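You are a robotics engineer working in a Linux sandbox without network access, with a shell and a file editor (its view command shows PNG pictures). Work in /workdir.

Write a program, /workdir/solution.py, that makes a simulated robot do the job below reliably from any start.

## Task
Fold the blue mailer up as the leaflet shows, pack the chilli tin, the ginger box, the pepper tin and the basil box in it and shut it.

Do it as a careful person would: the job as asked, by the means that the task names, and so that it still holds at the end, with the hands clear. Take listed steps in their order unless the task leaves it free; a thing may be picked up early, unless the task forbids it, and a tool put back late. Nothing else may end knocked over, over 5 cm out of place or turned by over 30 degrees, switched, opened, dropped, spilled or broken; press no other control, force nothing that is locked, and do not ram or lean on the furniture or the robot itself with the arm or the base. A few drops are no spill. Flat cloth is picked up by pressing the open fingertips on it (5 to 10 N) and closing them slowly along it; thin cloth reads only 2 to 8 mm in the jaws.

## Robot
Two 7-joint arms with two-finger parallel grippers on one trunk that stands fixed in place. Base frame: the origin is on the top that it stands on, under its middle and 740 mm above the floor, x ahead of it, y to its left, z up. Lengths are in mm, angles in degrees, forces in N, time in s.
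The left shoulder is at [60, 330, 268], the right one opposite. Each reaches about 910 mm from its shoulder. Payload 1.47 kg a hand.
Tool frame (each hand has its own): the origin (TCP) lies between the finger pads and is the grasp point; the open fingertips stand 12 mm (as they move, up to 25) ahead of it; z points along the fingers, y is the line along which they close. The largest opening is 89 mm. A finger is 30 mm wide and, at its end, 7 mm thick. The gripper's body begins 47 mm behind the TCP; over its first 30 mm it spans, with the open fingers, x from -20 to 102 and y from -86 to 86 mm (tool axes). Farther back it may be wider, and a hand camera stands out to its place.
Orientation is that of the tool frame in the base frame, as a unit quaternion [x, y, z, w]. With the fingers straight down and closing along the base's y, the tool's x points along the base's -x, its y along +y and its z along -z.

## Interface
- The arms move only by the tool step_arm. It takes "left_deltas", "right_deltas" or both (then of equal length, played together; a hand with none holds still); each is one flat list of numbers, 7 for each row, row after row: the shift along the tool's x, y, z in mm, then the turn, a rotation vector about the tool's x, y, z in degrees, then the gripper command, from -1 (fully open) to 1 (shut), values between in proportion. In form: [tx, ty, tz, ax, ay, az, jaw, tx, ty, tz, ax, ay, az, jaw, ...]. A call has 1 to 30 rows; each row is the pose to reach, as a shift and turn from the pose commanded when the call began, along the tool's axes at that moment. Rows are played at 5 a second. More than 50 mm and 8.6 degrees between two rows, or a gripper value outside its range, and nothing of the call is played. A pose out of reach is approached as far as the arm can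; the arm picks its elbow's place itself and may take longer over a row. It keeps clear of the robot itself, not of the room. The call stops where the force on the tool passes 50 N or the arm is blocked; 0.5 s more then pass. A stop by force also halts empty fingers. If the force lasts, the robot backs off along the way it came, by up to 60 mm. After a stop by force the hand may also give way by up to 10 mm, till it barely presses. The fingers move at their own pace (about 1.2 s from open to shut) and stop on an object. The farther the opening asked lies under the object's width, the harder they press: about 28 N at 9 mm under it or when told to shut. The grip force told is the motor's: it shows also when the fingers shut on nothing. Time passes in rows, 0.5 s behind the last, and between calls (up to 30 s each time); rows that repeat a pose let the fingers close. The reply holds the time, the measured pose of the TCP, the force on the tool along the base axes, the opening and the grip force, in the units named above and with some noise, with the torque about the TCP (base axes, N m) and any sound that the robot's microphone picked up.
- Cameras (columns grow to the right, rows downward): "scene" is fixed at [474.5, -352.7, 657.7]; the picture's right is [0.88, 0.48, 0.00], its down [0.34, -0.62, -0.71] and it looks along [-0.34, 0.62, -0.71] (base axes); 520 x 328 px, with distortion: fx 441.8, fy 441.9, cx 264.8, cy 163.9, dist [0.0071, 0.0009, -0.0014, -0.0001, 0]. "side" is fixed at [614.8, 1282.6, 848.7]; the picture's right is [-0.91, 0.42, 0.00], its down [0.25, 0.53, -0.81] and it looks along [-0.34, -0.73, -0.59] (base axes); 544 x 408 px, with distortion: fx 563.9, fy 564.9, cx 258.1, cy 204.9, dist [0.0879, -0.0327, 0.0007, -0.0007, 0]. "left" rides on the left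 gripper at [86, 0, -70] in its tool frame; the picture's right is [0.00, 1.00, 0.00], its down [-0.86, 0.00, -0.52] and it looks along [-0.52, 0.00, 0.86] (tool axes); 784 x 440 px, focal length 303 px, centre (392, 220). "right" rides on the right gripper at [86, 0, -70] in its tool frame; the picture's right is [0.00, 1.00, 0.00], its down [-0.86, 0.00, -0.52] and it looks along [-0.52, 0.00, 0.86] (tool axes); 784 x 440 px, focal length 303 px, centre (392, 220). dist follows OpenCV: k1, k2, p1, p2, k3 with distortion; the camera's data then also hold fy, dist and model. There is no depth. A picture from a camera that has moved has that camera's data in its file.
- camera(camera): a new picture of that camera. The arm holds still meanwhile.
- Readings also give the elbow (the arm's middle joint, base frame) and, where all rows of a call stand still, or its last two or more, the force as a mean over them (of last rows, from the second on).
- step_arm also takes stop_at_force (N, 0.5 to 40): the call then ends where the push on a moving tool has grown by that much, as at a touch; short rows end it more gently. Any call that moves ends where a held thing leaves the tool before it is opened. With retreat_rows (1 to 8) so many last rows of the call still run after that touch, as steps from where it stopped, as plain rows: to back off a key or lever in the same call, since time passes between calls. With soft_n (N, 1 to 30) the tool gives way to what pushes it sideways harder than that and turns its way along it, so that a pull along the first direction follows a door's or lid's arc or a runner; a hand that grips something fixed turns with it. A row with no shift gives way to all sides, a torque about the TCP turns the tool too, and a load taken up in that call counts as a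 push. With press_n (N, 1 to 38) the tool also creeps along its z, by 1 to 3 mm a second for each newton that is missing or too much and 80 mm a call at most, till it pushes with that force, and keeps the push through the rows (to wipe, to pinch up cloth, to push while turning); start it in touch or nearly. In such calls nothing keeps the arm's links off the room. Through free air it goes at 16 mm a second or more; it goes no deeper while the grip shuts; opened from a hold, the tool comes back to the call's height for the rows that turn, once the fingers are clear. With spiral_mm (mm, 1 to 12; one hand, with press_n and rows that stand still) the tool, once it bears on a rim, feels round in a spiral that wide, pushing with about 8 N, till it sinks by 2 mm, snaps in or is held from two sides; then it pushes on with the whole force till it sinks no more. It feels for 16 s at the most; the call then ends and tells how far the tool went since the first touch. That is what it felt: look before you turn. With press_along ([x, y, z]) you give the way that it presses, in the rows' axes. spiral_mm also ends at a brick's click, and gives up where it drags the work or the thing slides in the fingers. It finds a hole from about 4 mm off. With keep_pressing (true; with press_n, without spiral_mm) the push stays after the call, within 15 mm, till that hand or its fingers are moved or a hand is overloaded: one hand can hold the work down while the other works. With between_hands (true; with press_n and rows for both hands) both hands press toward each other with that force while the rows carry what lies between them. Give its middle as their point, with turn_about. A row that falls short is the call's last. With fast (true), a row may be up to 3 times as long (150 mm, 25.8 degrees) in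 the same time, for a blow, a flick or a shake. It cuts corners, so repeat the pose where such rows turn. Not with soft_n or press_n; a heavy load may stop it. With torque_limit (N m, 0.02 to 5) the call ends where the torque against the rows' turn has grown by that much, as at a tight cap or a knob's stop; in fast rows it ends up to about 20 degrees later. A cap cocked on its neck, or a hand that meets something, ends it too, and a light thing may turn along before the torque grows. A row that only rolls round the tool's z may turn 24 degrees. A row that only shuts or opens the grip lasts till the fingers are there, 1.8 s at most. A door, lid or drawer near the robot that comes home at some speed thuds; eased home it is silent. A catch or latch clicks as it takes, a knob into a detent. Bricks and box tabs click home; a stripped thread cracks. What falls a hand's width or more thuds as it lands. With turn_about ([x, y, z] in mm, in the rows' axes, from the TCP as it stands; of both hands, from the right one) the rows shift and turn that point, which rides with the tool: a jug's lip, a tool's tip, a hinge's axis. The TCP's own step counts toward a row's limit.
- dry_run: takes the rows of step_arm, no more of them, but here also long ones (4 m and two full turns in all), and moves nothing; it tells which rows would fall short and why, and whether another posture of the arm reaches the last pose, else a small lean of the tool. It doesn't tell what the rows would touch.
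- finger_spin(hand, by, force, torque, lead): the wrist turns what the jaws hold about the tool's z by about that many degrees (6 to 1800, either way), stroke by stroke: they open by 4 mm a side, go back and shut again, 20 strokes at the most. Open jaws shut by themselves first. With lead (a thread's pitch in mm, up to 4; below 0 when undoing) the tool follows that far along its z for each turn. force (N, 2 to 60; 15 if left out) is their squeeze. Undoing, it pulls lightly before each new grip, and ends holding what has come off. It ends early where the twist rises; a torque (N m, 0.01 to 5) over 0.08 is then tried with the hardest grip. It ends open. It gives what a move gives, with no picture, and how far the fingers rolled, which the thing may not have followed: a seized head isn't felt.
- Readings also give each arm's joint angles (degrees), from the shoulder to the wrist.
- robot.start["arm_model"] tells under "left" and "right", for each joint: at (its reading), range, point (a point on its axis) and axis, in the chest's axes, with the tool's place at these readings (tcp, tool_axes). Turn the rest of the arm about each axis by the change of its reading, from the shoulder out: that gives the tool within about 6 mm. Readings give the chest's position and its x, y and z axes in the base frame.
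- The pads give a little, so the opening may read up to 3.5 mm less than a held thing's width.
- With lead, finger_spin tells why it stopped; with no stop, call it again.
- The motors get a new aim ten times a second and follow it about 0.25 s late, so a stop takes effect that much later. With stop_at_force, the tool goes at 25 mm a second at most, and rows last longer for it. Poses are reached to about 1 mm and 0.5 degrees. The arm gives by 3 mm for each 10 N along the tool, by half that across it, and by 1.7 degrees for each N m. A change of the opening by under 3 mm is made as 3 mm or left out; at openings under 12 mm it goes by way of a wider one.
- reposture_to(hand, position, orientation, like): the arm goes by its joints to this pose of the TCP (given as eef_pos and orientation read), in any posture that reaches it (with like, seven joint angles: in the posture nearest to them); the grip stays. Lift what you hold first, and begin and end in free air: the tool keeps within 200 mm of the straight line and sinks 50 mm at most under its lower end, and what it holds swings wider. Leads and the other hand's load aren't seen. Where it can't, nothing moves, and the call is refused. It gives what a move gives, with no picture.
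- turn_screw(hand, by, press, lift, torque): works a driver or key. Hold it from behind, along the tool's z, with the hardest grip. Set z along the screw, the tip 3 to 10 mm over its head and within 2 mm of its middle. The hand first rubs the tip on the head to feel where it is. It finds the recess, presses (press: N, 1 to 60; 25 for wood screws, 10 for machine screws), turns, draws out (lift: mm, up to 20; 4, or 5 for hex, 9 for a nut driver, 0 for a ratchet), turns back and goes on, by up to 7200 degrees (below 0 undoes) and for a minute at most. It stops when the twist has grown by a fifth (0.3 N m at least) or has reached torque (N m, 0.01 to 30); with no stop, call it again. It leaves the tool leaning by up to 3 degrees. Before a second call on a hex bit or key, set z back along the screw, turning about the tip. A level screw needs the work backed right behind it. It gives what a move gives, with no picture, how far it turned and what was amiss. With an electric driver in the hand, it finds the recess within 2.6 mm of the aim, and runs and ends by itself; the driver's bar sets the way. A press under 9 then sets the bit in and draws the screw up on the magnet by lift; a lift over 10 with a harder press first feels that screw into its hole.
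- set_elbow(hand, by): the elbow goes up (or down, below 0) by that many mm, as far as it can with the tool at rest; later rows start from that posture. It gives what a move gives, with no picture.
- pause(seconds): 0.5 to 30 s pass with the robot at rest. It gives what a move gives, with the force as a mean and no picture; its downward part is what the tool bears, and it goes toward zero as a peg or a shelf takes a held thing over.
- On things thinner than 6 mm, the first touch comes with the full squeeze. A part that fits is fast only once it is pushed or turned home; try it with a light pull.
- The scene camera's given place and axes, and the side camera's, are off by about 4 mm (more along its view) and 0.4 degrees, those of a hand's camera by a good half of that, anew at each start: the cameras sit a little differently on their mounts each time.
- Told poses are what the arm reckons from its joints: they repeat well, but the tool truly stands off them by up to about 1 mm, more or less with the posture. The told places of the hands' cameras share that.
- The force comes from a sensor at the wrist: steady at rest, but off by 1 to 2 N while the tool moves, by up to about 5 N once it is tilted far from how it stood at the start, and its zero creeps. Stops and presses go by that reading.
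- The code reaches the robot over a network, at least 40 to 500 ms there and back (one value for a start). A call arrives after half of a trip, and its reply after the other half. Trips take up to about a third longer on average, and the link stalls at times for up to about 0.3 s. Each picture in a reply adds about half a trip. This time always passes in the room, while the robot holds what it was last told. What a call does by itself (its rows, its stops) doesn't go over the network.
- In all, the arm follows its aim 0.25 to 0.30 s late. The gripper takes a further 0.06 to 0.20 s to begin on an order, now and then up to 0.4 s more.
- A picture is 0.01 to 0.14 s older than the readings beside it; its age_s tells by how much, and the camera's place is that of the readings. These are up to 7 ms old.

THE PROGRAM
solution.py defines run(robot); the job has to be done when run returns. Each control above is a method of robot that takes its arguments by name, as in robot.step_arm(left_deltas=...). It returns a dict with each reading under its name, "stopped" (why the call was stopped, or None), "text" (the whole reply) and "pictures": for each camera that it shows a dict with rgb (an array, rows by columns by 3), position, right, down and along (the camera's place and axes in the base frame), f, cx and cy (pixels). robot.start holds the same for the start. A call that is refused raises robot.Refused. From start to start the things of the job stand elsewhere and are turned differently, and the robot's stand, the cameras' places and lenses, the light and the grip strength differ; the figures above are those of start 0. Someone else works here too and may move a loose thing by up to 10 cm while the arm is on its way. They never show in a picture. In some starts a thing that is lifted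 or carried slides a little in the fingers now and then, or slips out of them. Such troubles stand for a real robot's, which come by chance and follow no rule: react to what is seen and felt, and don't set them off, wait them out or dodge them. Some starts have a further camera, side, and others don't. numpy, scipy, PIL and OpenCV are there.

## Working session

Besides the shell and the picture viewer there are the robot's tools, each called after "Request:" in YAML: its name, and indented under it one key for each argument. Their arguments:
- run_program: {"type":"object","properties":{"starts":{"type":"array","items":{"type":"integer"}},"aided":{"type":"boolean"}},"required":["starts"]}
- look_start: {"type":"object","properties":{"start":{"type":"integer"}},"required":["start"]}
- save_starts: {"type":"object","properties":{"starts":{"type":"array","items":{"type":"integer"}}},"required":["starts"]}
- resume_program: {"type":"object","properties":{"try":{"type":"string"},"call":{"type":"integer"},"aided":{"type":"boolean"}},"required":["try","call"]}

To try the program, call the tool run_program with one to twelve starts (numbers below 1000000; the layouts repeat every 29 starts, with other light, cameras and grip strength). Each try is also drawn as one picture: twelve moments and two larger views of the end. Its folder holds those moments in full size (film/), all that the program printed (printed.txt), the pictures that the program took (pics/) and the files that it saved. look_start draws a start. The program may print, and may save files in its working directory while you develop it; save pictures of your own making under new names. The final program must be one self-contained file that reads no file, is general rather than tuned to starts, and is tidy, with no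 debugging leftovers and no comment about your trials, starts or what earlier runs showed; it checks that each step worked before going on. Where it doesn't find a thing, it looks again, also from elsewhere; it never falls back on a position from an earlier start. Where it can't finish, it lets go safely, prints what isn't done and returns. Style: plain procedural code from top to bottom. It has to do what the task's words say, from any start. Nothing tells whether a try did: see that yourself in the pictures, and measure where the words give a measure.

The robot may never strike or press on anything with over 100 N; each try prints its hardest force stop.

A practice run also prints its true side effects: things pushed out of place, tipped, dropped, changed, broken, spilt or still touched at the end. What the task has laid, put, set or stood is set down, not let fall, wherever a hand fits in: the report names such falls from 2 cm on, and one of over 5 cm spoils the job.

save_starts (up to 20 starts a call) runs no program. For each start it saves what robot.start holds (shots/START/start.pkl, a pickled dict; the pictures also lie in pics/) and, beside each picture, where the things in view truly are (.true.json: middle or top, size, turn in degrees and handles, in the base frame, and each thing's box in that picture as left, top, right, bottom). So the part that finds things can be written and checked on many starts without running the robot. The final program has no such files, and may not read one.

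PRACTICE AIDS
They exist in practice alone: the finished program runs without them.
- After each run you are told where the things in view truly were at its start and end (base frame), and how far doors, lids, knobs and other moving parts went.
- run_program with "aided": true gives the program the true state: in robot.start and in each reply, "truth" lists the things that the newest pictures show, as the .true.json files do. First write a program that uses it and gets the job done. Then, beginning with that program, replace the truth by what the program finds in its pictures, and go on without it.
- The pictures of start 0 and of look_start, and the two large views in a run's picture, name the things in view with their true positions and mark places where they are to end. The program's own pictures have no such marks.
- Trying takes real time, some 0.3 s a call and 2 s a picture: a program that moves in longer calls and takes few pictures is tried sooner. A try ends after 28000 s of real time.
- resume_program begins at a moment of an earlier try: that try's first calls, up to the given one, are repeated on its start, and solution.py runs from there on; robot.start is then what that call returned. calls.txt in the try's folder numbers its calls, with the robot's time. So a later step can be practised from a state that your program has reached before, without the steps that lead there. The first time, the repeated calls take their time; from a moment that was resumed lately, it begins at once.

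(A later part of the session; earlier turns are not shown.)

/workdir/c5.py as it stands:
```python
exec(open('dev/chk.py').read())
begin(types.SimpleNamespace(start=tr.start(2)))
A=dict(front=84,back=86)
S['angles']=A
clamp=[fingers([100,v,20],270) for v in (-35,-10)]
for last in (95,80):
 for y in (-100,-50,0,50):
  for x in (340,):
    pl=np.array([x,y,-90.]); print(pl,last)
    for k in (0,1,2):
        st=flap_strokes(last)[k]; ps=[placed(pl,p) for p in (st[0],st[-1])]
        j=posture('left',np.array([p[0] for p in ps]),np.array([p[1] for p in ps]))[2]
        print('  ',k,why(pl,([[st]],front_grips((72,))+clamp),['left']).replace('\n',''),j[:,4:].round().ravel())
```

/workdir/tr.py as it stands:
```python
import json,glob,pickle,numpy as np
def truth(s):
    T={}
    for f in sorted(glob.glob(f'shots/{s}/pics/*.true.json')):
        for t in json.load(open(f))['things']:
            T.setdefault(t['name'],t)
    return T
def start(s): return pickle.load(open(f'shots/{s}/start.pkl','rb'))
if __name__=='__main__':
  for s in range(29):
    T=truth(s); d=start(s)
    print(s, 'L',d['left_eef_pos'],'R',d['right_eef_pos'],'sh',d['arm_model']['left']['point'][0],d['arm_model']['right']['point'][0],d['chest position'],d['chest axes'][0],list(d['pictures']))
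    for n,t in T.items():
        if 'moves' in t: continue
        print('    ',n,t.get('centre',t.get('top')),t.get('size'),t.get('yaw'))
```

```bash
cd /workdir && cat dev/ops.py
```

```text
def mailer_balls():
    frames = panel_frames(S['angles'])
    points = np.vstack([GRIDS[name] @ frames[name][0].T + frames[name][1] for name in PANELS])
    return np.c_[to_world(S['place'], points), np.full(len(points), 8.0)]


def path_room(hand, poses, things=None):
    """The room that a hand's arm has on its way through poses, beside the other arm and some more things."""
    balls, room = arm_room(hand, poses)
    other = arm_room(OTHER[hand], [S['aim'][OTHER[hand]]])[0]
    return min(gap(balls, other).min(), room.min() + 20, 99 if things is None else gap(balls[:, :-4], things).min())


def route(hand, start, end):
    """The lowest way round the shoulder from over one pose to over another: its spare room and its stops."""
    wanted = min(20, path_room(hand, [start]) - 3, max(-20, path_room(hand, [end]) - 3))
    mailer, best = mailer_balls(), None
    for _, height, aside, out in sorted((height + 4 * abs(aside) + out + 100 * bool(aside or out), height, aside, out)
                                        for height in (80, 125, 170, 230, 295) for aside in (0, 20, -20, 45, -45) for out in (0, 90)):
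        above, over = (at_height(pose, max(height, pose[0][2])) for pose in (start, end))
        away = np.array([out, aside, 0, 0, 0, 0])
        stops = [above] + [from_polar(hand, polar(hand, pose) + away, end[2]) for pose in (above, over) if away.any()] + [over]
        room = path_room(hand, [p for first, last in zip(stops, stops[1:]) for p in arc(hand, first, last, 40)], mailer) - wanted
        if best is None or room > best[0] + 3:
            best = room, stops
        if best[0] >= -3:
            break
    return best


def swing(hand, pose):
    """Go to a raised pose by the joints, which brings the elbow straight up again. Tells whether it went."""
    try:
        S['reply'] = S['robot'].reposture_to(hand=hand, position=pose[0].tolist(), like=posture(hand, *pose[:2])[2].tolist(),
                                             orientation=Rotation.from_matrix(pose[1]).as_quat().tolist())
    except S['robot'].Refused as refusal:
        print('   refused', refusal)  # DEV
        return False
    S['aim'][hand] = (measured(hand) if S['reply']['stopped'] else pose)[:2] + S['aim'][hand][2:]
    return not S['reply']['stopped']


def hurry(hand, poses):
    stopped = move(hand, poses, 140, 25, fast=True) if poses else None
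    if stopped:
        raise Failed('the %s arm was stopped on its way: %s' % (hand, stopped))


def travel(hand, pose):
    """Take a hand over everything to a pose of the base frame; the other hand makes way unless it holds something."""
    resync(hand)
    start = S['aim'][hand]
    room, stops = route(hand, start, pose)
    if not S['hold'][OTHER[hand]] and (room < -3 or path_room(hand, [pose]) < 10):
        park(OTHER[hand])
        room, stops = route(hand, start, pose)
    if room < -3 or len(stops) > 2: print('   route', round(room), [p[0] for p in stops])  # DEV
    up = between(start, stops[0], 90, 8) + stops[:1] if stops[0][0][2] > start[0][2] + 1 else []
    change = abs(polar(hand, pose) - polar(hand, start))
    if abs(S['reply'][hand + '_joint angles'][2]) + change[1] / 2 + change[5] / 4 > 30:
        hurry(hand, up[:-1])
        up = []
        while len(stops) > 1 and swing(hand, stops[1]):
            stops = stops[1:]
    across = [p for first, last in zip(stops, stops[1:]) for p in arc(hand, first, last, 80)]
    hurry(hand, up + across + across[-1:] + between(stops[-1], pose, 60, 8))


def park(hand):
    """Take a hand up and out to its own side."""
    q, side = polar(hand, S['aim'][hand]), 1 if hand == 'left' else -1
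    hold, S['hold'][OTHER[hand]] = S['hold'][OTHER[hand]], 'waiting'
    if side * q[1] < 0:
        travel(hand, from_polar(hand, [360, side * 5, 170 - S['shoulder'][hand][2], 0, 0, np.clip(q[5], -130, 130)], S['aim'][hand][2]))
    S['hold'][OTHER[hand]] = hold


def rise(hand, height):
    resync(hand)
    hurry(hand, between(S['aim'][hand], at_height(S['aim'][hand], height), 90, 8))


# ---------------------------------------------------------------- two hands at the mailer

def best_plan(place, jobs, holds, workers=HANDS):
    """How to do some jobs under one hold, as (room, worker, hold, strokes).

    Each job is a list of strokes that would do it; holds are the poses in which the other hand could hold the mailer.
    """
    strokes = [stroke for job in jobs for stroke in job]
    samples = [placed(place, stroke[k]) for stroke in strokes for k in np.linspace(0, len(stroke) - 1, 6).round().astype(int)]
    best = None
    for worker in workers:
        balls, room = arm_room(worker, samples)
        roll = posture(worker, *(np.array([pose[k] for pose in samples]) for k in (0, 1)))[2][:, 6].reshape(-1, 6)
        room = room - 200 * np.repeat(abs(np.diff(roll)).max(1) > 180, 6)
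        held, held_room = arm_room(OTHER[worker], [placed(place, pose) for pose in holds])
        rooms = np.broadcast_arrays(gap(balls[:, None], held[None]), room[:, None], held_room[None])
        cost = np.exp(-np.clip(rooms, -300, 300) / 12).reshape(3, len(strokes), 6, len(holds)).max(2).sum(0)
        costs = np.split(cost, np.cumsum([len(job) for job in jobs])[:-1])
        k = np.argmin(sum(c.min(0) for c in costs))
        room = -12 * np.log(max(c[:, k].min() for c in costs))
        if best is None or room > best[0]:
            best = room, worker, holds[k], [job[c[:, k].argmin()] for job, c in zip(jobs, costs)]
    return best


def reach(hand, pose):
    """Bring a hand down to a pose of the mailer's frame from straight above."""
    travel(hand, placed(S['place'], pose))


def follow(hand, poses, mm=8, degrees=4, **options):
    return move(hand, [placed(S['place'], pose) for pose in poses], mm, degrees, **options)


def here(hand):
    """The measured pose of a hand in the mailer's frame."""
    tcp, axes, _ = measured(hand)
    return to_mailer(S['place'], tcp), turn(UP, -S['place'][2]) @ axes, S['aim'][hand][2]


def aimed(hand):
    """The commanded pose of a hand in the mailer's frame."""
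    tcp, axes, jaw = S['aim'][hand]
    return to_mailer(S['place'], tcp), turn(UP, -S['place'][2]) @ axes, jaw


def dwell(seconds=4):
    """Let a crease set."""
    S['reply'] = S['robot'].pause(seconds=seconds)


def press_down(hand, pose, newtons=22, **options):
    """Pin the card to the table with the fingertips."""
    reach(hand, shifted(pose, 25 * UP))
    resync(hand)
    follow(hand, [shifted(pose, 3 * UP)], 8)
    move(hand, [S['aim'][hand]] * 5, press_n=newtons, press_along=(-S['aim'][hand][1][2]).tolist(), **options)
    S['hold'][hand] = 'press'


def spread(grip, jaw):
    """A grip on the front wall, opened outward: the inner finger stays near the wall's foot."""
    return shifted(grip, [0, min(0, 8 - jaw / 2), tip_length(jaw) - tip_length(0)], jaw)


def pinch(hand, grip):
    """Take the front wall; the outer finger sets it upright."""
    wide = 24 + 62.5 * cos(S['angles']['front'] - 6)
    reach(hand, shifted(spread(grip, wide), 62 * UP))
    resync(hand)
    set_jaw(hand, wide)
    follow(hand, [spread(grip, wide)] + [spread(grip, jaw) for jaw in steps(wide, 0, 9)], 15)
    for _ in range(4):
        if measured(hand)[2] > 4.5:
            move(hand, [S['aim'][hand]] * 3)
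    S['hold'][hand] = 'pinch'


def set_jaw(hand, jaw):
    """Open or shut empty fingers and wait for them."""
    for _ in range(3):
        if abs(measured(hand)[2] - jaw) > 3:
            move(hand, [shifted(S['aim'][hand], 0, jaw)])


def let_go(hand):
    if S['hold'][hand] == 'press':
        move_free(hand, shifted(S['aim'][hand], 22 * UP), 12)
    elif S['hold'][hand] == 'pinch':
        grip = aimed(hand)
        follow(hand, [spread(grip, jaw) for jaw in (16, 30, 45, 60, 72, 72)], 15)
        set_jaw(hand, 72)
    S['hold'][hand] = None


def floor_holds(us, vs, cameras=(0, 90, 180, 270)):
    return [fingers([u, v, 3], camera) for u in us for v in vs for camera in cameras]


def front_grips(us=(-72, -40, 40, 72), z=14):
    return [fingers([u, -61.5, z], camera) for u in us for camera in (0, 180)]


def raising(crease, way, length, camera, angles, below=18):
    """Poses in which the fingers' narrow side carries the free edge of a panel round its crease."""
    way, poses = np.array([way[0], way[1], 0.0]), []
    for angle, radius in np.broadcast(angles, length):
        along, out = way * cos(angle) + UP * sin(angle), way * sin(angle) - UP * cos(angle)
        point = np.array([crease[0], crease[1], 1.5]) + 1.5 * out + radius * along - below * (UP if angle < 90 else along)
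        poses.append(touching([point[0], point[1], max(point[2], 1)], -way, camera))
    return poses


def lift_edge(hand, edge, way, newtons, last):
    """Get a flat panel off the table: push on its cut edge, carry it up by friction and let the crease set a little."""
    way = np.array([way[0], way[1], 0.0])
    beside = shifted(edge, 6 * way)
    reach(hand, shifted(beside, 20 * UP))
    resync(hand)
    set_jaw(hand, 0)
    follow(hand, [shifted(beside, z * UP) for z in np.r_[14, 8, 4, steps(2, -7, 1.5)]], stop_at_force=3)
    start = shifted(aimed(hand), -3 * way)
    follow(hand, [start] * 6 + [shifted(start, 62.5 * (way * (cos(a) - 1) + UP * sin(a))) for a in steps(0, last, last / 18)],
           press_n=newtons, press_along=(-edge[1].T @ way).tolist())
    look('bite', (hand,))  # DEV
    dwell(1.5)
    follow(hand, [shifted(aimed(hand), (62.5 * (1 - cos(last)) + 0.7 * newtons + 8) * way)], 12)
    resync(hand)
    look('rel', (hand,))  # DEV
    return [at_height(beside, aimed(hand)[0][2]), beside]


def front_lift():
    angles = np.r_[0, steps(18, 112, 6)]
    strokes = [raising((u, -61.5), (0, -1), np.interp(angles, [0, 18, 78], [62.5, 58.5, 62.5]), camera, angles)
               for u in (-25, 25) for camera in (90, 270)]
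    return [strokes], floor_holds((-45, 0, 45), (44,))


def back_crease(grips):
    strokes = [[shifted(grip, [0, 123 * (1 - cos(a)), 123 * sin(a)], 0.0) for a in steps(0, 72, 6)] for grip in grips]
    return [strokes], floor_holds((-80, -40, 0, 40, 80), (103,), (0, 90, 180))


def back_fold(last=147):
    strokes = [raising((u, 61.5), (0, 1), 239, camera, steps(22, last, 6), 30) for u in (-50, 0, 50) for camera in (90, 270)]
    return [strokes], floor_holds((214,), (0,), (0,)) + floor_holds((-214,), (0,), (180,))


def ear_strokes(s, end, last=156):
    """end is -1 for the front ear and 1 for the back one, where the hand leans out from under the lid."""
    strokes = []
    for camera in [90 - 90 * s] + ([270 + 45 * s, 270] if end < 0 else []):
        stroke, axes = [], turn(UP, camera)
        for angle in steps(0, last, 8):
            along, out = np.array([s * cos(angle), -end * sin(angle), 0]), np.array([s * sin(angle), end * cos(angle), 0])
            lean = (s * np.interp(angle, [65, 115], [30, 0]), -np.interp(angle, [20, 90, 146], [0, 10, 18])) if end > 0 else (0, 0)
            corner = axes @ ([15, 12, 0] * np.tanh((4 * out + along * (angle < 20)) @ axes))
            stroke.append(fingers([s * 100, end * 62.5 + 1, 22] + 41 * along + 1.5 * out + corner, camera, 0.0, lean))
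        lead = [[s * 35, 32, 0], [0, 25, 0]] if end > 0 else [[0, -14, 0]]
        strokes.append([shifted(stroke[0], by) for by in lead] + stroke)
    return strokes


def strip_strokes(s):
    """The shut fingers raise the side strip and lay its end over."""
    strokes = []
    for camera in (0, 180):
        stroke = []
        for angle in np.r_[0, steps(6, 96, 5)]:
            stroke += raising((s * 103.2, -10), (s, 0), np.interp(angle, [0, 6, 30, 70], [130.8, 127, 120, 122]), camera, [angle],
                              np.interp(angle, [25, 70], [11, 22]))
        strokes.append(stroke + [fingers([s * (115 - 44 * sin(a)), -10, 70 + 38 * cos(a)], camera) for a in steps(24, 84, 12)])
    return strokes


def roll_strokes(s):
    """The inner finger rolls the raised strip in over the ears, the outer one keeps the outer wall upright."""
    tips = [(u, u + 48, z) for u, z in ((190, 88), (150, 90), (110, 98), (90, 98), (76, 90), (69, 76), (68, 62), (63, 56),
                                        (58, 52), (58, 46))] + [(62, 106, 41), (66, 106, 37), (71, 106, 33), (76, 106, 30)]
    return [[fingers([s * (inner + outer) / 2, -14, z], 270, outer - inner) for inner, outer, z in tips]]


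def brace_strokes(s):
    """The rear fingertip draws a back ear down, and so the back wall up, till the front fingertip is on the front ear."""
    points = [[s * 102, 45 + radius * cos(angle + 40), 0.9 + radius * sin(angle + 40)]
              for angle, radius in ((70, 80), (70, 71), (70, 68), (71, 66.5), (75, 66.5), (80, 66.5), (85, 66.5), (88, 66.5))]
    return [[fingers(point, camera, 20, (0, -2)) for point in points] for camera in (0, 180)]


def wing_strokes(s, last=135):
    strokes = []
    for camera in (90 - 90 * s, 270 + 45 * s):
        stroke, axes = [], turn(UP, camera)
        for angle in steps(0, last, 8):
            along, out = np.array([s * cos(angle), -sin(angle), 0]), np.array([s * sin(angle), cos(angle), 0])
            lean = s * np.interp(angle, [60, 110], [12, 0]), -np.interp(angle, [20, 90, 140], [0, 10, 15])
            corner = axes @ ([15, 12, 0] * np.tanh((4 * out + along * (angle < 20)) @ axes))
            stroke.append(fingers(on_panel(S['angles'], 'lid', s * 92, 182) + 41 * along + 1.5 * out + corner, camera, 0.0, lean))
        strokes.append([shifted(stroke[0], by) for by in ([s * 20, 25, 0], [0, 18, 0])] + stroke)
    return strokes


def flap_strokes(last=95):
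    """Poses of fingers that pinch the flap and tip it forward about its crease."""
    frames = [panel_frames(dict(S['angles'], flap=angle))['flap'] for angle in steps(0, last, 6)]
    return [[(axes @ [u, 283, 1.5] + shift, axes @ np.array([[way, 0, 0], [0, 0, -1.0], [0, way, 0]]), 0.0) for axes, shift in frames]
            for u in (-62, 62) for way in (-1, 1)]


def rim_holds(sides=(-1, 1), vs=(-35, -10)):
    """Shut fingertips on top of a side wall, clear of the lid."""
    return [fingers([s * 112, v, 64], 90 - 90 * s, 0.0, (s * 12, 0)) for s in sides for v in vs]


def shut_strokes(us=(-10, 10), flap=102):
    """The front fingertip leads the flap in behind the front wall; the rear one then bears on the lid."""
    strokes = []
    states = [(0, a) for a in steps(36, flap, 8)] + [(a, flap) for a in steps(5, 70, 5)]
    for u in us:
        points = [on_panel(dict(back=86, lid=lid, flap=angle), 'flap', u, 286, 0) + [0, 44 + 6 * (lid + angle < 90), 0] for lid, angle in states]
        points += [points[-1] * [1, 1, 0] + [0, -10, 67]]
        strokes += [[fingers(point, camera, 88) for point in points] for camera in (0, 180)]
    return strokes


def spice_grip(length):
    """The grip across a spice's length, in a frame under its middle; the hand leans away from the lid."""
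    return fingers([0, -6, 11], 270, length, (0, -9))


def slot(u, v, length, tilt=0):
    """That grip at a place on the mailer's floor, tilted about the spice's right end to clear the left wall."""
    tcp, axes, jaw = spice_grip(length)
    tip, end = turn([0, 1, 0], tilt), np.array([length / 2, 0, 0])
    return tip @ (tcp - end) + end + [u, v, 3], tip @ axes, jaw


def side_fold(s):
    return [ear_strokes(s, 1), ear_strokes(s, -1), strip_strokes(s)], front_grips((-72 * s, -40 * s))
```

```bash
cd /workdir && cat dev/dbg.py dev/h.py dev/m7.py; cat b.sh l.sh m.py
```

```text
# ---------------------------------------------------------------- dev only
import contextlib, traceback, pickle, time
np.set_printoptions(precision=1, suppress=True, linewidth=220)
TN = {'front wall': 'front', 'back wall': 'back', 'lid': 'lid', 'tuck flap': 'flap'}
for _d in ('left', 'right'):
    TN.update({_d + ' front ear': _d + ' front ear', _d + ' back ear': _d + ' back ear', _d + ' lid wing': _d + ' wing',
               _d + ' outer wall': _d + ' outer', _d + ' wall top': _d + ' top', _d + ' inner wall': _d + ' inner'})
DBG = {'T': {}, 'v': 1, 'n': 0}
def short(n): return ''.join(w[0] for w in n.split()) if ' ' in n else n
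class Spy:
    def __init__(self, robot): self.r = robot; self.start = robot.start; self.Refused = robot.Refused
    def __getattr__(self, name):
        def call(**kw):
            DBG['n'] += 1
            r = getattr(self.r, name)(**kw)
            t = r.get('truth') or []
            if isinstance(t, dict): t = t.get('things', [])
            if name == 'camera':
                for a in t: DBG['T'][a['name']] = a
            snd = [l for l in r.get('text', '').splitlines() if any(w in l for w in ('sound', 'heard', 'click', 'thud'))]
            if name not in ('camera', 'dry_run') and (DBG['v'] > 1 or snd or (r['stopped'] and 'as was asked' not in r['stopped'] and 'held thing' not in r['stopped'])):
                for h in HANDS:
                    if h + '_deltas' in kw or kw.get('hand') == h:
                        R = Rotation.from_quat(r[h + '_orientation']).as_matrix(); pl = S.get('place', (0, 0, 0)); Y = turn(UP, pl[2])
                        print(f"  #{DBG['n']} t={r['time_s']:.0f} {h[0]} tip", to_mailer(pl, r[h + '_eef_pos'] + R[:, 2] * tip_length(r[h + '_opening'])), 'F', np.array(r[h + '_contact_force']) @ Y,
                              'oF', np.array(r[OTHER[h] + '_contact_force']) @ Y, 'op', r[h + '_opening'], r[h + '_grip_force'], (r['stopped'] or '').split(';')[0].replace('the force on the tool changed by as much as was asked', 'force'), snd or '')
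            if r['stopped'] and ('limit' in r['stopped'] or 'blocked' in r['stopped']): print('   !!', name, r['stopped'], r['left_joint angles'], r['right_joint angles'], r['left_eef_pos'], r['right_eef_pos'])
            return r
        return call
def look(tag='', cams=('scene',)):
    DBG['T'] = {}
    for c in cams: S['robot'].camera(camera=c)
    T = DBG['T']; m = T.get('blue mailer')
    A = {TN[n[12:]]: t['now'] for n, t in T.items() if 'now' in t}
    if m and 'back' not in A:
        e = [to_mailer((m['centre'][0], m['centre'][1], m['yaw']), t['centre']) for n, t in T.items() if n.endswith('back ear') and t['now'] > 60]
        if e: e = np.mean(e, 0); A['back'] = np.degrees(np.arctan2(e[2] - m['centre'][2], e[1] - 61.5)) - 44
    S.setdefault('angles', {}).update(A)
    print(f"## {DBG['n']} t={S['reply']['time_s']:.0f}", tag, m and (m['centre'], m['yaw'], m['tilt']), ' '.join(f'{short(n)}={A[n]:.0f}' for n in PANELS if abs(A.get(n, 0)) >= 2))
    return m
def see(tag='', cams=('scene',)):
    m = look(tag, cams)
    if m: S['place'] = np.array([m['centre'][0], m['centre'][1], m['yaw']])
def run(robot):
    with open('log.txt', 'w') as f, contextlib.redirect_stdout(f):
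        try:
            spy = Spy(robot)
            if 'arm_model' not in robot.start:
                spy.start = dict(spy.pause(seconds=0.5), arm_model={'left': {'point': [[60, 330, 0]]}, 'right': {'point': [[60, -330, 0]]}})
            begin(spy)
            main()
        except Exception: traceback.print_exc(file=f)
        print('end', DBG['n'], S['reply']['time_s'], S['reply']['left_joint angles'], S['reply']['right_joint angles'])

def pause(t):
    S['reply'] = S['robot'].pause(seconds=t)
def lf(h): return force(h) @ turn(UP, S['place'][2])
def variant():
    return int(np.argmin(abs(np.array([257.1,311.0,237.8,295.1,337.7,325.2])-S['aim']['right'][0][2])))
def carry_path(p0,goal):
    c=np.array([0,70,0.]); places=[]
    for t in np.linspace(0,1,int(max(abs(goal[2]-p0[2])/6,np.hypot(*(goal[:2]-p0[:2]))/20))+2):
        yaw=p0[2]+(goal[2]-p0[2])*t; m=to_world(p0,c)+(to_world(goal,c)-to_world(p0,c))*t**0.5
        places.append(np.r_[(m-turn(UP,yaw)@c)[:2],yaw])
    return places
def carry(h,g,goal):
    goal=np.array(goal,float); 
    move(h,[placed(p,g) for p in carry_path(S['place'],goal)],40,8); S['place']=goal; see('carried')
def need(name,lo,hi=999):
    if not lo<=S['angles'].get(name,0)<=hi:
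        see('recheck',('scene','side','left','right'))
        if not lo<=S['angles'].get(name,0)<=hi: raise Failed(name)
def ears(h,s,be,fe):
    n=SIDES[s]
    for st,e in ((be,' back ear'),(fe,' front ear')):
        reach(h,st[0]); follow(h,st,12,8); dwell(3); follow(h,st[:0:-2]+st[:1],30,8); rise(h,125); see('ear',(h,)); need(n+e,65)
def strip(h,s,sl):
    lead=lift_edge(h,sl[0],(s,0),10,46); follow(h,lead+sl[1:],15,8); dwell(2); look('laid',(h,))
    follow(h,[shifted(sl[-4],[0,0,25]),shifted(sl[-8],[s*25,0,10])],35); rise(h,170); see('strip',(h,)); need(SIDES[s]+' outer',30)
def roll(h,s):
    sr,=roll_strokes(s); reach(h,sr[0]); set_jaw(h,sr[0][2])
    follow(h,sr[:4],20); follow(h,sr[4:],6); look('roll',(h,)); follow(h,[shifted(sr[-1],-22*UP)],6); look('roll',(h,))
    for inner in (80,88,95):
        follow(h,[fingers([s*(105+inner)/2,-14,8],270,max(0,105-inner-9))]*4,3); look('squeeze',(h,))
    print(S['reply']['text'])
    move(h,[shifted(S['aim'][h],0,14)]*3); look('eased',(h,))
    move(h,[shifted(S['aim'][h],0,30)]*2); look('open',(h,)); need(SIDES[s]+' top',72)
def goto(x,y): return np.array([x,y,S['place'][2]+wrap(-90-S['place'][2])])
def pack(h):
    for name,u,v,tilt in (('ginger box',25,30,0),('basil box',25,-22,0),('chilli tin',-39,30,5),('pepper tin',-39,-22,5)):
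        see('next',('scene','side')); t=DBG['T'][name]; n=t['size'][0]
        g=max((shifted(placed((t['centre'][0],t['centre'][1],t['yaw']+a),spice_grip(n)),4*UP) for a in (0,180)),key=lambda p:-abs(polar(h,p)[5]-polar(h,placed(S['place'],slot(u,v,n)))[5]))
        travel(h,shifted(g,25*UP,OPEN)); set_jaw(h,OPEN); resync(h); f0=force(h)
        move(h,[shifted(g,0,OPEN)]*2+[shifted(g,0,n-14)]*3,13); move(h,[shifted(g,30*UP,n-14)]*4); print('weight',force(h)-f0)
        p=shifted(slot(u,v,n,tilt),0,n-14); reach(h,shifted(p,70*UP)); resync(h); follow(h,[shifted(p,26*UP)],25); follow(h,[shifted(p,-UP)],5,stop_at_force=5); look('set',(h,))
        move(h,[shifted(S['aim'][h],0,n+4)]*2); move_free(h,shifted(S['aim'][h],14*UP),7)
        if name=='basil box':
            P=lambda u,v,z:fingers([u,v,z],270,0.0,(0,-9))
            follow(h,[P(0,-22,34)]); set_jaw(h,0)
            follow(h,[P(-32,-22,34),P(-32,-22,18),P(-22,-22,18)]+[P(u,-22,18) for u in (-14,-6,2,6,6)]+[P(-32,-22,18),P(-32,26,18),P(-22,26,18)]+[P(u,26,18) for u in (-14,-6,2,6,6,-5)],25); look('pushed',(h,))
        rise(h,170); look('out',(h,))
        for k,t in DBG['T'].items():
            if k.split()[-1] in('box','tin'): print('   ',k,to_mailer(S['place'],t['centre']),wrap(t['yaw']-S['place'][2]),t['tilt'])
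def wing(s,last):
    room,h,g,(st,)=best_plan(S['place'],[wing_strokes(s,last)],rim_holds((-s,)),[SIDES[s]]); print('wing',room)
    press_down(OTHER[h],g,22); see('held',(OTHER[h],))
    reach(h,st[0]); set_jaw(h,0); follow(h,st[:10],12,8); look('half',(h,'scene')); follow(h,st[10:],12,8); dwell(2); look('pushed',(h,'scene')); follow(h,st[:0:-2]+st[:1],30,8); see('wing',(h,'scene'))
def flap(h,last):
    room,h,g,(st,)=best_plan(S['place'],[flap_strokes(last)],[aimed(OTHER[h])],[h]); print('flap',room)
    reach(h,shifted(st[0],50*UP,50)); set_jaw(h,50); resync(h); follow(h,[shifted(st[0],0,50)]+[st[0]]*3,20); look('pinched',(h,'scene'))
    follow(h,st[:8],20,6.5); look('half',(h,'scene')); follow(h,st[8:],20,6.5); dwell(2); look('tilted',(h,'scene'))
    k=int(len(st)*.58); follow(h,st[:k-1:-1],20,8); set_jaw(h,40); move_free(h,shifted(S['aim'][h],-70*S['aim'][h][1][:,2])); see('flap',(h,'scene'))
def shut(h,phi=102):
    room,h,g,(st,)=best_plan(S['place'],[shut_strokes(flap=phi)],[aimed(OTHER[h])],[h]); print('shut',room)
    reach(h,shifted(st[0],25*UP)); set_jaw(h,88); resync(h)
    for a,b in ((0,10),(10,18),(18,21),(21,22),(22,24),(24,99)):
        follow(h,st[a:b],8); look('shut',(h,'scene'))
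    u=st[0][0][0]; c=heading(st[0][1][:,0])
    follow(h,[fingers([u,-80,66.5],c,88)],10); look('slid',(h,'scene'))
    move(h,[S['aim'][h]]*5,press_n=12); look('pressed',(h,'scene'))
    rise(h,150); look('up',(h,'scene')); let_go(OTHER[h]); rise(OTHER[h],150); park(h); park(OTHER[h]); dwell(5); look('end',('scene','side'))
def main():
    R,L='right','left'; S['angles'].update({n+' '+k:a for n in HANDS for k,a in (('outer',90),('top',77),('inner',103),('front ear',90),('back ear',90))},front=84,back=86)
    see('start',('scene','side')); DBG['v']=2
    pack(L); wing(1,135); let_go(L); wing(-1,125); flap(L,95); shut(L)
#!/bin/bash
cd /workdir; cat dev/core.py dev/ops.py dev/dbg.py dev/h.py dev/$1.py > solution.py
#!/bin/bash
cd /workdir; for d in $(ls -d runs/* | tail -${1:-1}); do echo "== $d"; cat $d/log.txt; done
import sys,cv2,glob,numpy as np
# usage: m.py run call...   (own call numbers of camera calls)
d=sorted(glob.glob('runs/'+sys.argv[1]+'*'))[-1]; ims=[]
calls=[l.split() for l in open(d+'/calls.txt')]
n_own=int(open(d+'/log.txt').read().split('\nend ')[-1].split()[0]); off=len(calls)-n_own
cam=[int(c[0])-off for c in calls if c[-1]=='camera']
fs=[f for f in sorted(glob.glob(d+'/pics/*.png')) if not f.split('/')[-1].startswith('000')]
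mp=dict(zip(cam[::-1],fs[::-1])); print('offset',off,len(cam),len(fs))
for n in sys.argv[2:]:
    im=cv2.imread(mp[int(n)]); im=cv2.resize(im,(520,328) if im.shape[1]<600 else (584,328),interpolation=cv2.INTER_AREA)[:,-552:][:,:520].copy(); cv2.putText(im,n,(5,20),0,.6,(0,255,255),2); ims.append(im)
c=2 if len(ims)<5 else 3
if len(ims)==1: cv2.imwrite('/tmp/m.png',cv2.imread(mp[int(n)])); sys.exit()
while len(ims)%c: ims.append(ims[0]*0)
cv2.imwrite('/tmp/m.png',np.vstack([np.hstack(ims[i:i+c]) for i in range(0,len(ims),c)]))
```

```bash
cd /workdir && ./l.sh | sed -E 's/ (rfe|rbe|lfe|lbe|ro|lo)=(89|90)//g' | cut -c1-190 | tail -75; python m.py 031 80 86 87 90 91 94
```

```text
    pepper tin [-38. -22.  14.] -179.0 0
    basil box [ 48. -22.  14.] -180.0 0
wing 32.033127659840154
  #76 t=523 l tip [-38.  -28.1 211.1] F [-1.2  0.4 -0.4] oF [ 0.2 -0.3 -0.6] op 73.9 0.0  
  #77 t=529 l tip [-113.4  -10.2  213.3] F [-0.9  0.8 -0.3] oF [ 0.2 -0.5 -0.7] op 73.9 0.1  
  #78 t=530 l tip [-112.4   -9.8   89.9] F [-0.6  0.9 -0.2] oF [ 0.2 -0.5 -0.7] op 0.0 16.5  
  #79 t=532 l tip [-111.7  -10.1   67.2] F [-1.2  0.5 -0.3] oF [ 0.2 -0.5 -0.7] op 0.0 17.0  
  #80 t=534 l tip [-109.5   -8.5   63.3] F [-3.8 -6.4 21.5] oF [ 0.1 -0.5 -0.7] op 0.0 16.8  ['heard: click, click']
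## 81 t=534 held ([331.0, -54.0, 2.0], -90.0, 0) front=84 back=86 lt=80 li=100
  #82 t=536 r tip [306.8  87.7 204.3] F [-0.1 -0.5 -0.8] oF [-3.6 -6.1 21.8] op 40.3 0.1  
  #83 t=541 r tip [164.5 109.1 205.5] F [-0.3 -0.3 -0.7] oF [-3.3 -5.5 21.4] op 40.3 0.0  
  #84 t=542 r tip [163.9 108.3 121.5] F [-0.2 -0.6 -0.5] oF [-3.6 -5.5 21.2] op 0.0 11.6  
  #85 t=545 r tip [132.8  50.1 122. ] F [ 2.2  2.1 -0.8] oF [-4.5 -4.4 21.3] op 0.0 16.6  
## 87 t=545 half ([331.0, -54.0, 2.0], -90.0, 0) back=91 rw=21 rt=79 ri=100 lt=80 li=100
  #88 t=549 r tip [ 80.   30.2 127. ] F [11.5 -1.5 11.4] oF [-12.6  -2.4  22.9] op 0.0 16.7  
## 91 t=552 pushed ([338.0, -56.0, 15.0], -87.0, 8) back=79 rw=113 rt=79 ri=100 lfe=91 lt=90 li=89
  #92 t=555 r tip [164.5 108.8 121.3] F [ 0.1 -0.3 -0.8] oF [ 1.6 -0.2 18.3] op 0.0 17.1  
## 94 t=555 wing ([339.0, -57.0, 3.0], -87.0, 1) front=86 back=91 rw=64 rt=79 lt=90 li=89
  #95 t=557 l tip [-117.5  -11.9   73.8] F [-1.   0.2 -0.1] oF [-0.  -0.4 -0.8] op 0.0 17.2  
wing 20.642020388721335
  #96 t=559 r tip [112.1 -10.   88.4] F [-0.4 -0.4 -0.4] oF [-0.9  0.6  0. ] op 0.0 16.8  
  #97 t=561 r tip [111.2  -5.3  78. ] F [ 1.8 -8.4 20.5] oF [-1.4  1.4  1.2] op 0.0 17.1  ['heard: click, click']
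  #98 t=562 r tip [110.9  -4.7  77.2] F [ 2.5 -6.8 20.5] oF [-0.7  0.6  0.3] op 0.0 17.1  
## 99 t=562 held ([347.0, -57.0, 11.0], -84.0, 9) rw=64 rt=82 ri=97 lt=90 li=89
  #100 t=565 l tip [-164.9   98.3  122.2] F [-0.5  0.7 -0.5] oF [ 2.2 -6.9 20. ] op 0.0 16.8  
  #101 t=568 l tip [-132.2   38.4  122.4] F [-1.5  1.6  0.2] oF [ 2.7 -7.7 17.1] op 0.0 17.5  
## 103 t=568 half ([338.0, -67.0, 7.0], -75.0, 5) front=89 back=85 rw=72 rt=82 ri=97 lw=7 lt=90
  #104 t=572 l tip [-86.5  14.6 124.4] F [-9.6  1.7  7.9] oF [ 3.8 -1.4  5.1] op 0.0 17.2  
## 107 t=574 pushed ([342.0, -73.0, 2.0], -63.0, 0) front=89 lid=20 flap=26 rw=79 rt=89 ri=92 lt=90
  #108 t=578 l tip [-164.7   98.   121.7] F [-0.6  0.6 -0.1] oF [ 1.4 -0.4  4.8] op 0.0 17.5  
## 110 t=578 wing ([341.0, -73.0, 2.0], -62.0, 0) front=89 back=91 lid=20 flap=25 rw=79 rt=89 ri=91
flap -14.76136299922718
  #111 t=582 l tip [-62.4  11.9 239.7] F [-0.7  0.8 -0.3] oF [ 1.1 -1.3  5.1] op 49.6 0.0  
  #112 t=585 l tip [-60.5  10.9 190.5] F [-0.3 -0.4  3.4] oF [0.4 0.  4.6] op 0.0 18.1  
## 114 t=585 pinched ([341.0, -73.0, 2.0], -62.0, 0) front=89 lid=9 flap=77 rw=64 rt=89 ri=90 lt=89
  #115 t=588 l tip [-60.6   7.  186.6] F [ 0.7 -0.7  3.3] oF [ 0.4 -0.1  4.9] op 0.0 17.3  
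## 117 t=588 half ([341.0, -73.0, 2.0], -62.0, 0) front=90 back=88 lid=10 flap=82 rw=64 rt=89 ri=90
  #118 t=589 l tip [-60.7   7.1 186.6] F [ 0.4 -0.8  3.1] oF [0.4 0.  4.8] op 0.0 17.5  
## 121 t=592 tilted ([341.0, -73.0, 2.0], -62.0, 0) front=90 back=88 lid=10 flap=82 rw=64 rt=89 ri=90
  #122 t=595 l tip [-62.   16.2 190.7] F [-1.1 -0.1  2.4] oF [ 0.4 -0.1  4.9] op 0.0 18.3  
  #123 t=597 l tip [-62.1  16.6 190.8] F [-0.7  2.3  0.9] oF [ 0.2 -1.1  4.7] op 40.0 0.1  
  #124 t=598 l tip [-62.4  12.4 259.4] F [-0.   1.   0.1] oF [ 0.4 -0.   4.8] op 40.0 0.1  
## 126 t=598 flap ([341.0, -73.0, 2.0], -62.0, 0) front=90 back=91 lid=9 flap=47 rw=64 rt=89 ri=90
shut -7.637894087955681
  #127 t=601 l tip [ -9.6 102.9 233.8] F [-0.5  0.6 -0.4] oF [ 0.2 -0.2  4.9] op 40.0 0.1  
  #128 t=602 l tip [ -9.9 103.4 245.2] F [-0.7  1.  -0.4] oF [ 0.3 -0.3  5. ] op 88.0 0.0  
  #129 t=606 l tip [ -8.9  75.8 182.6] F [-0.2  0.8  4.5] oF [ 0.3 -0.4  5. ] op 89.0 1.8  
## 131 t=606 shut ([341.0, -73.0, 2.0], -62.0, 0) front=90 back=91 lid=14 flap=47 rw=62 rt=89 ri=90
  #132 t=611 l tip [ -5.7  21.9 149.4] F [-10.9  18.6  31.8] oF [  1.8 -13.7   1.8] op 80.6 0.1  
## 134 t=611 shut ([340.0, -75.0, 2.0], -61.0, 0) front=88 back=91 lid=20 flap=54 rw=55 rt=90 ri=89
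  #135 t=613 l tip [ -8.3  -3.8 113.4] F [-5.2 -1.2 16.7] oF [ 0.  -0.1  1.3] op 89.0 1.5  
## 137 t=613 shut ([341.0, -75.0, 2.0], -60.0, 0) front=89 lid=25 flap=75 rw=51 rt=95 ri=85 lt=89
  #138 t=615 l tip [ -7.6  -5.7 112.2] F [-15.4  -1.   34.6] oF [ 2.1 -1.9  0.3] op 88.3 0.8  
## 140 t=615 shut ([341.0, -75.0, 2.0], -60.0, 0) front=89 lid=26 flap=75 rw=48 rt=96 ri=84 lt=89
  #141 t=617 l tip [ -7.3  -5.4 112.9] F [-3.2  2.3  5. ] oF [-0.5 -0.1  0.8] op 88.0 0.4 stopped in row 3 (left hand): the force on the tool passed its limit at 58 N (the readings are from 
   !! step_arm stopped in row 3 (left hand): the force on the tool passed its limit at 58 N (the readings are from after the stop); the commanded pose is now the measured one [48.1, 9.6, 8.1
## 143 t=617 shut ([341.0, -75.0, 2.0], -60.0, 0) front=89 lid=26 flap=75 rw=45 rt=95 ri=85 lt=89
  #144 t=620 l tip [ -6.3  -8.8 112.1] F [-2.5  2.9  5.3] oF [-0.5 -0.2  0.2] op 88.0 0.3 stopped in row 6 (left hand): the force on the tool passed its limit at 59 N (the readings are from 
   !! step_arm stopped in row 6 (left hand): the force on the tool passed its limit at 59 N (the readings are from after the stop); the commanded pose is now the measured one [54.8, 9.3, 1.6
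## 146 t=620 shut ([340.0, -75.0, 2.0], -60.0, 0) front=89 lid=27 flap=73 rw=40 rt=96 ri=84 lt=89
  #147 t=622 l tip [ -3.6 -25.3 111.5] F [-3.  -2.2  7.2] oF [ 0.2 -0.8 -0.2] op 88.0 0.2 stopped in row 6 (left hand): the force on the tool passed its limit at 62 N (the readings are from 
   !! step_arm stopped in row 6 (left hand): the force on the tool passed its limit at 62 N (the readings are from after the stop); the commanded pose is now the measured one [82.3, 10.4, -2
## 149 t=622 slid ([327.0, -84.0, 2.0], -56.0, 0) front=89 lid=27 flap=73 rw=35 rt=95 ri=85 lt=89
  #150 t=624 l tip [ -3.4 -25.2 111.7] F [-2.7 -1.7  7. ] oF [ 0.4 -0.3 -0.4] op 88.0 0.5  
## 152 t=624 pressed ([327.0, -84.0, 2.0], -56.0, 0) front=89 lid=27 flap=73 rw=35 rt=95 ri=85 lt=89
  #153 t=626 l tip [ -3.9 -23.  132.9] F [-0.1  0.5 -0.2] oF [-0.2 -0.1  0. ] op 88.0 0.0  
## 155 t=626 up ([327.0, -84.0, 2.0], -56.0, 0) front=89 lid=19 flap=69 rw=50 rt=95 ri=85 lt=89
  #156 t=628 r tip [ 87.5 -56.5  88.6] F [-0.  -0.1 -0.6] oF [-0.1  1.3  0.2] op 0.0 17.2  
  #157 t=629 r tip [ 88.  -56.2 125.4] F [-0.3 -0.5 -1. ] oF [-0.1  1.5  0. ] op 0.0 17.1  
  #158 t=630 l tip [ -4.3 -23.8 216.5] F [-0.5  1.   0.2] oF [-0.1 -0.5 -0.8] op 88.0 0.1  
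  #159 t=634 l tip [-347.3  272.2  216.9] F [-0.3  1.1  0.2] oF [-0.2 -0.4 -0.7] op 88.0 0.0  
  #160 t=635 l tip [-346.9  271.5  157.3] F [-0.6  0.9 -0.6] oF [-0.1 -0.5 -0.6] op 88.0 0.1  
  #161 t=637 r tip [291.2 -65.9 145. ] F [-0.4 -0.8 -0.3] oF [-0.6  0.9  0.1] op 0.0 16.6  
## 164 t=642 end ([327.0, -84.0, 2.0], -56.0, 0) front=89 back=91 lid=13 flap=58 rw=50 rt=95 ri=85
end 164 642.5 [-6.1, -17.1, 1.1, 144.4, 0.3, 52.7, 129.8] [-9.2, -16.7, 4.2, 144.1, 1.4, 52.7, 115.0]
offset 212 121 61Traceback (most recent call last):
  File "/workdir/m.py", line 10, in <module>
    im=cv2.imread(mp[int(n)]); im=cv2.resize(im,(520,328) if im.shape[1]<600 else (584,328),interpolation=cv2.INTER_AREA)[:,-552:][:,:520].copy(); cv2.putText(im,n,(5,20),0,.6,(0,255,255),2); ims.append(im)
                  ~~^^^^^^^^
KeyError: 80
```

View /workdir/start0/pics/000_scene.png

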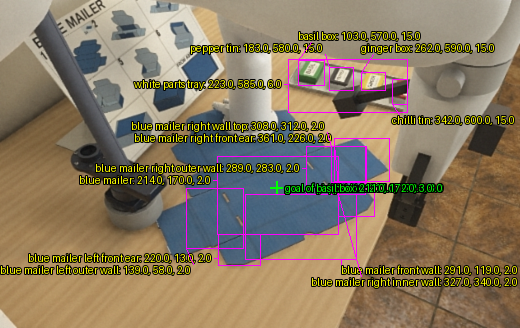

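```bash
cd /workdir && python m.py 031 81 86 87 90 91 94
```

```text
offset 212 121 61
```

View /tmp/m.png

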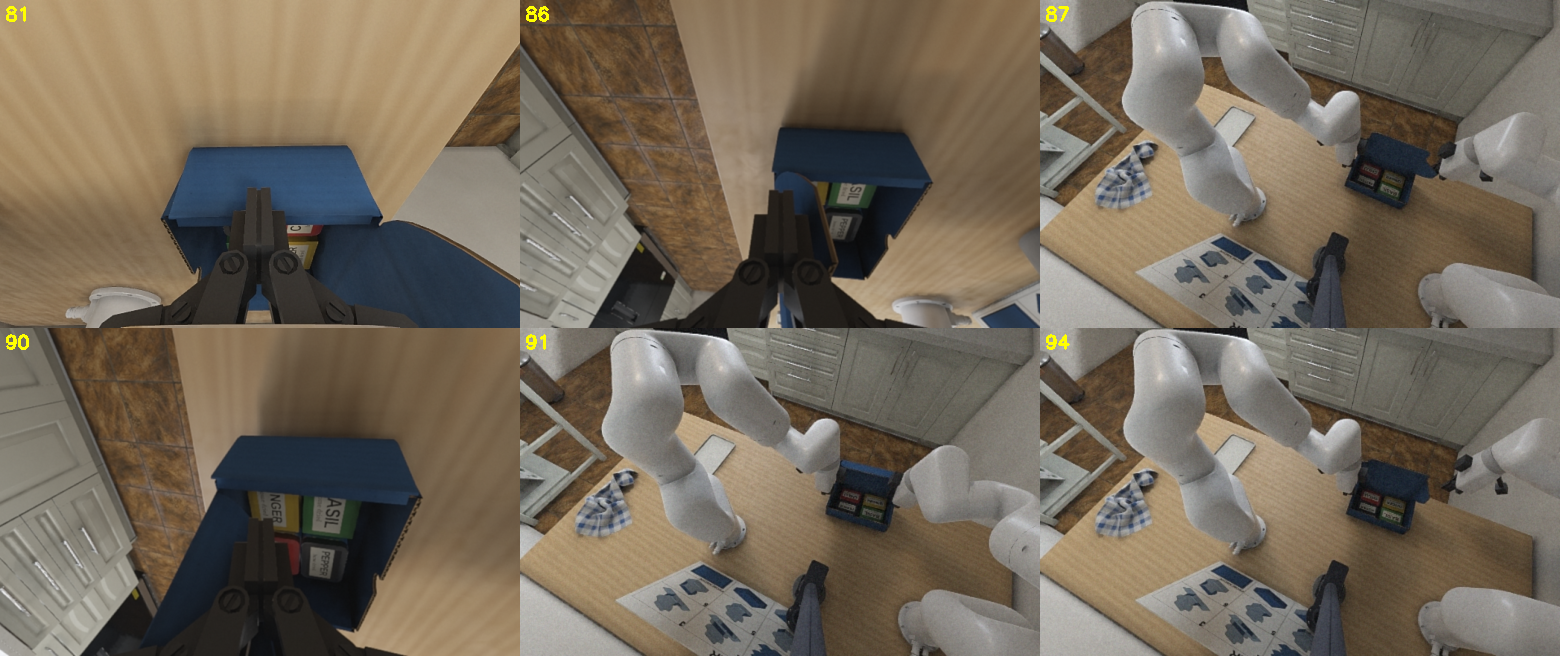

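```bash
cd /workdir && cat dev/mock.py dev/chk.py dev/c5.py; cat dev/m6.py
```

```text
"""A kinematic stand-in for the robot, to catch plain bugs before a real try."""
import sys,time; sys.path.insert(0,'.')
import tr,numpy as np,runpy
from scipy.spatial.transform import Rotation as Ro
class Mock:
    class Refused(Exception): pass
    def __init__(s,n): s.start=tr.start(n); s.r=dict(s.start); s.T=tr.truth(n)
    def out(s,dt): s.r['time_s']+=dt+0.25; return dict(s.r,stopped=None,truth=list(s.T.values()))
    def step_arm(s,**k):
        for h in('left','right'):
            if h+'_deltas' in k:
                A=np.reshape(k[h+'_deltas'],(-1,7)); a=A[-1]; R=Ro.from_quat(s.r[h+'_orientation']); f=3 if k.get('fast') else 1
                assert len(A)<=30 and np.linalg.norm(np.diff(np.vstack([np.zeros(3),A[:,:3]]),axis=0),axis=1).max()<=50*f
                s.r[h+'_eef_pos']=(s.r[h+'_eef_pos']+R.apply(a[:3])).tolist(); s.r[h+'_orientation']=(R*Ro.from_rotvec(np.radians(a[3:6]))).as_quat().tolist(); s.r[h+'_opening']=round((1-a[6])*44.4,1)
        return s.out(len(A)*.2+.5)
    def reposture_to(s,hand,position,orientation,like): s.r[hand+'_eef_pos']=position; s.r[hand+'_orientation']=orientation; s.r[hand+'_joint angles']=np.round(like).tolist(); return s.out(2)
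    def pause(s,seconds): return s.out(seconds)
    def camera(s,camera): return s.out(0)
if __name__=='__main__':
    g={}; exec(open('solution.py').read(),g); S=g['S']
    see=g['see']
    def see2(tag='',cams=()):
        if 'place' not in S: see(tag)
        print('##',tag,round(S['reply']['time_s']),round(time.process_time(),1))
    def need(n,lo,hi=999): S['angles'][n]=lo+12
    g['see']=see2; g['need']=need; lk=g['look']; g['look']=lambda tag='',cams=('scene',): lk(tag,cams) if 'place' not in S else None
    if len(sys.argv)>2: g['S']['x']=1; b=g['begin']; g['begin']=lambda r:(b(r),lk(),S.update(place=np.array(eval(sys.argv[2]),float)))
    g['begin'](g['Spy'](Mock(int(sys.argv[1])))); g['main']()
import sys; sys.path.insert(0,'.'); sys.path.insert(0,'dev')
import tr,types,time
exec(open('dev/core.py').read()+open('dev/ops.py').read())
np.set_printoptions(precision=1,suppress=True,linewidth=200)
def boxd(P,lo,hi):
    d=np.maximum(np.array(lo)-P,P-np.array(hi)); return np.linalg.norm(np.maximum(d,0),axis=1)+np.minimum(d.max(1),0)
def segd(P,a,b,r,hx):
    a,b=np.array(a,float),np.array(b,float); Q=P[:,1:]; t=np.clip((Q-a)@(b-a)/((b-a)@(b-a)),0,1); d=np.c_[np.linalg.norm(Q-a-t[:,None]*(b-a),axis=1)-r,abs(P[:,0])-hx]
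    return np.linalg.norm(np.maximum(d,0),axis=1)+np.minimum(d.max(1),0)
def handd(pose,P):
    P=(P-pose[0])@pose[1]; w=pose[2]/2; t=tip_length(pose[2]); Q=P.copy(); Q[:,1]=abs(Q[:,1])
    ey,ez=np.interp(2*w,[0,50,89],[45,67,81]),np.interp(2*w,[0,50,89],[-41,-51,-67])
    return {'tip':boxd(Q,[-15,w,t-9],[15,w+6.5,t]),'finger':boxd(Q,[-15.5,w,t-46],[15.5,w+13,t-9]),
      'link':np.minimum(np.minimum(segd(Q,(w+9,t-47),(w+20,t-59),6,14),segd(Q,(w+20,t-59),(ey,ez),6,8)),segd(Q,(w+9,t-47),(14,-50),6,14)),
      'body':boxd(Q,[-22,-47,-150],[27,47,-52])-5,'bbox':boxd(Q,[-57,-17,-121],[-30,17,-80]),'cam':boxd(Q,[76,-21,-98],[111,21,-63]),
      'wrist':np.where(P[:,2]<-130,np.hypot(P[:,0],P[:,1])-48,999)}
def panel_pts(angles,names=None):
    F=panel_frames(angles); out={}
    for n,(_,_,_,o) in PANELS.items():
        o=np.array(o,float); pts=[a+(b-a)*k for a,b in zip(o,np.roll(o,-1,0)) for k in np.linspace(0,1,int(np.linalg.norm(b-a)/3)+2)]
        c=o.astype(np.float32)
        pts+=[(u,v) for u in np.arange(o[:,0].min(),o[:,0].max(),6) for v in np.arange(o[:,1].min(),o[:,1].max(),6) if cv2.pointPolygonTest(c,(float(u),float(v)),False)>0]
        out[n]=np.c_[np.array(pts),np.full(len(pts),1.5)]@F[n][0].T+F[n][1]
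    return out
def check(pose,angles,lim=5,tag=''):
    o=[]
    for n,P in panel_pts(angles).items():
        for k,d in handd(pose,P).items():
            if d.min()-1.5<lim: o.append(f'{n}/{k}:{d.min()-1.5:.0f}')
    print(tag,pose[0]+pose[1][:,2]*tip_length(pose[2]),' '.join(o))
def why(place,op,workers=HANDS):
    room,w,hold,sts=best_plan(place,*op,workers); out=[f'{room:.0f} {w[0]} hold {hold[0][:2]} {heading(hold[1][:,0]):.0f}']
    def lim(h,ps):
        ps=[placed(place,p) for p in ps]; b,_=arm_room(h,ps)
        e,wr,j,reach=posture(h,np.array([p[0] for p in ps]),np.array([p[1] for p in ps]))
        d={'reach':reach.min()-15,'j6':2*(j[:,5].min()+15),'j4':3*(178-j[:,3].max()),'j7':175-abs(j[:,6]).max(),'j2':3*(j[:,1].min()+38),'j5':135-abs(j[:,4]).max(),'col':gap(b[:,:-3],S['columns'][h]).min(),'obs':gap(b,S['obstacles']).min()}
        return b,str({k:round(float(v)) for k,v in d.items() if v<25})
    H,t=lim(OTHER[w],[hold]); out[0]+=t
    for st in sts:
        B,t=lim(w,st); a,b=B[:,:,None],H[:,None]; D=np.linalg.norm(a[...,:3]-b[...,:3],axis=-1)-a[...,3]-b[...,3]
        out.append(f'st {st[0][0][:2]} {heading(st[0][1][:,0]):.0f} {t} gap {D.min():.0f} {[int(i) for i in np.unravel_index(D.argmin(),D.shape)]}')
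    return '\n      '.join(out)
def notch(s,camera,jaw=20,lean=2):
    out=[]
    for a,r in ((70,80),(70,71),(70,68),(71,66.5),(75,66.5),(80,66.5),(85,66.5),(88,66.5)):
        c=np.array([s*102,61.5+r*cos(a+40),1.5+r*sin(a+40)])
        out.append(fingers(c-(jaw/2+6.5)*np.array([0,cos(lean),sin(lean)]),camera,jaw,(0,-lean)))
    return out
def main():
    R,L='right','left'; see('start',(L,'scene',R)); S['hold'][R]='pinch'; S['aim'][R]=shifted(S['aim'][R],0,0.0); DBG['v']=2
    br=notch(-1,180)
    set_jaw(L,20); reach(L,br[0]); resync(L); look('brace',(L,))
    for a,b in ((0,4),(4,6),(6,99)):
        follow(L,br[a:b],3,3); look('brace',(L,))
    for n in (10,22):
        move(L,[S['aim'][L]]*6,press_n=n,press_along=(-S['aim'][L][1][2]).tolist()); print(S['reply']['left_torque']); look('braced',(L,))
    S['hold'][L]='press'
    let_go(R); rise(R,170); see('free',(R,L)); roll(R,1); look('end',(L,))
    move(R,[shifted(S['aim'][R],0,0)]*2)
    S['hold'][R]='clamp'; let_go(L); rise(L,125); park(L); see('clamped',(R,'scene')); carry(R,aimed(R),goto(330,-50))
    room,h,g,(sl,)=best_plan(S['place'],[strip_strokes(-1)],[aimed(R)],[L]); print('side',room)
    strip(L,-1,sl); roll(L,-1); set_jaw(R,40); rise(L,170); rise(R,170); S['hold'][R]=None; look('top',(L,R)); park(L); park(R); see('done',('scene','side'))cat: dev/c5.py: No such file or directory
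```

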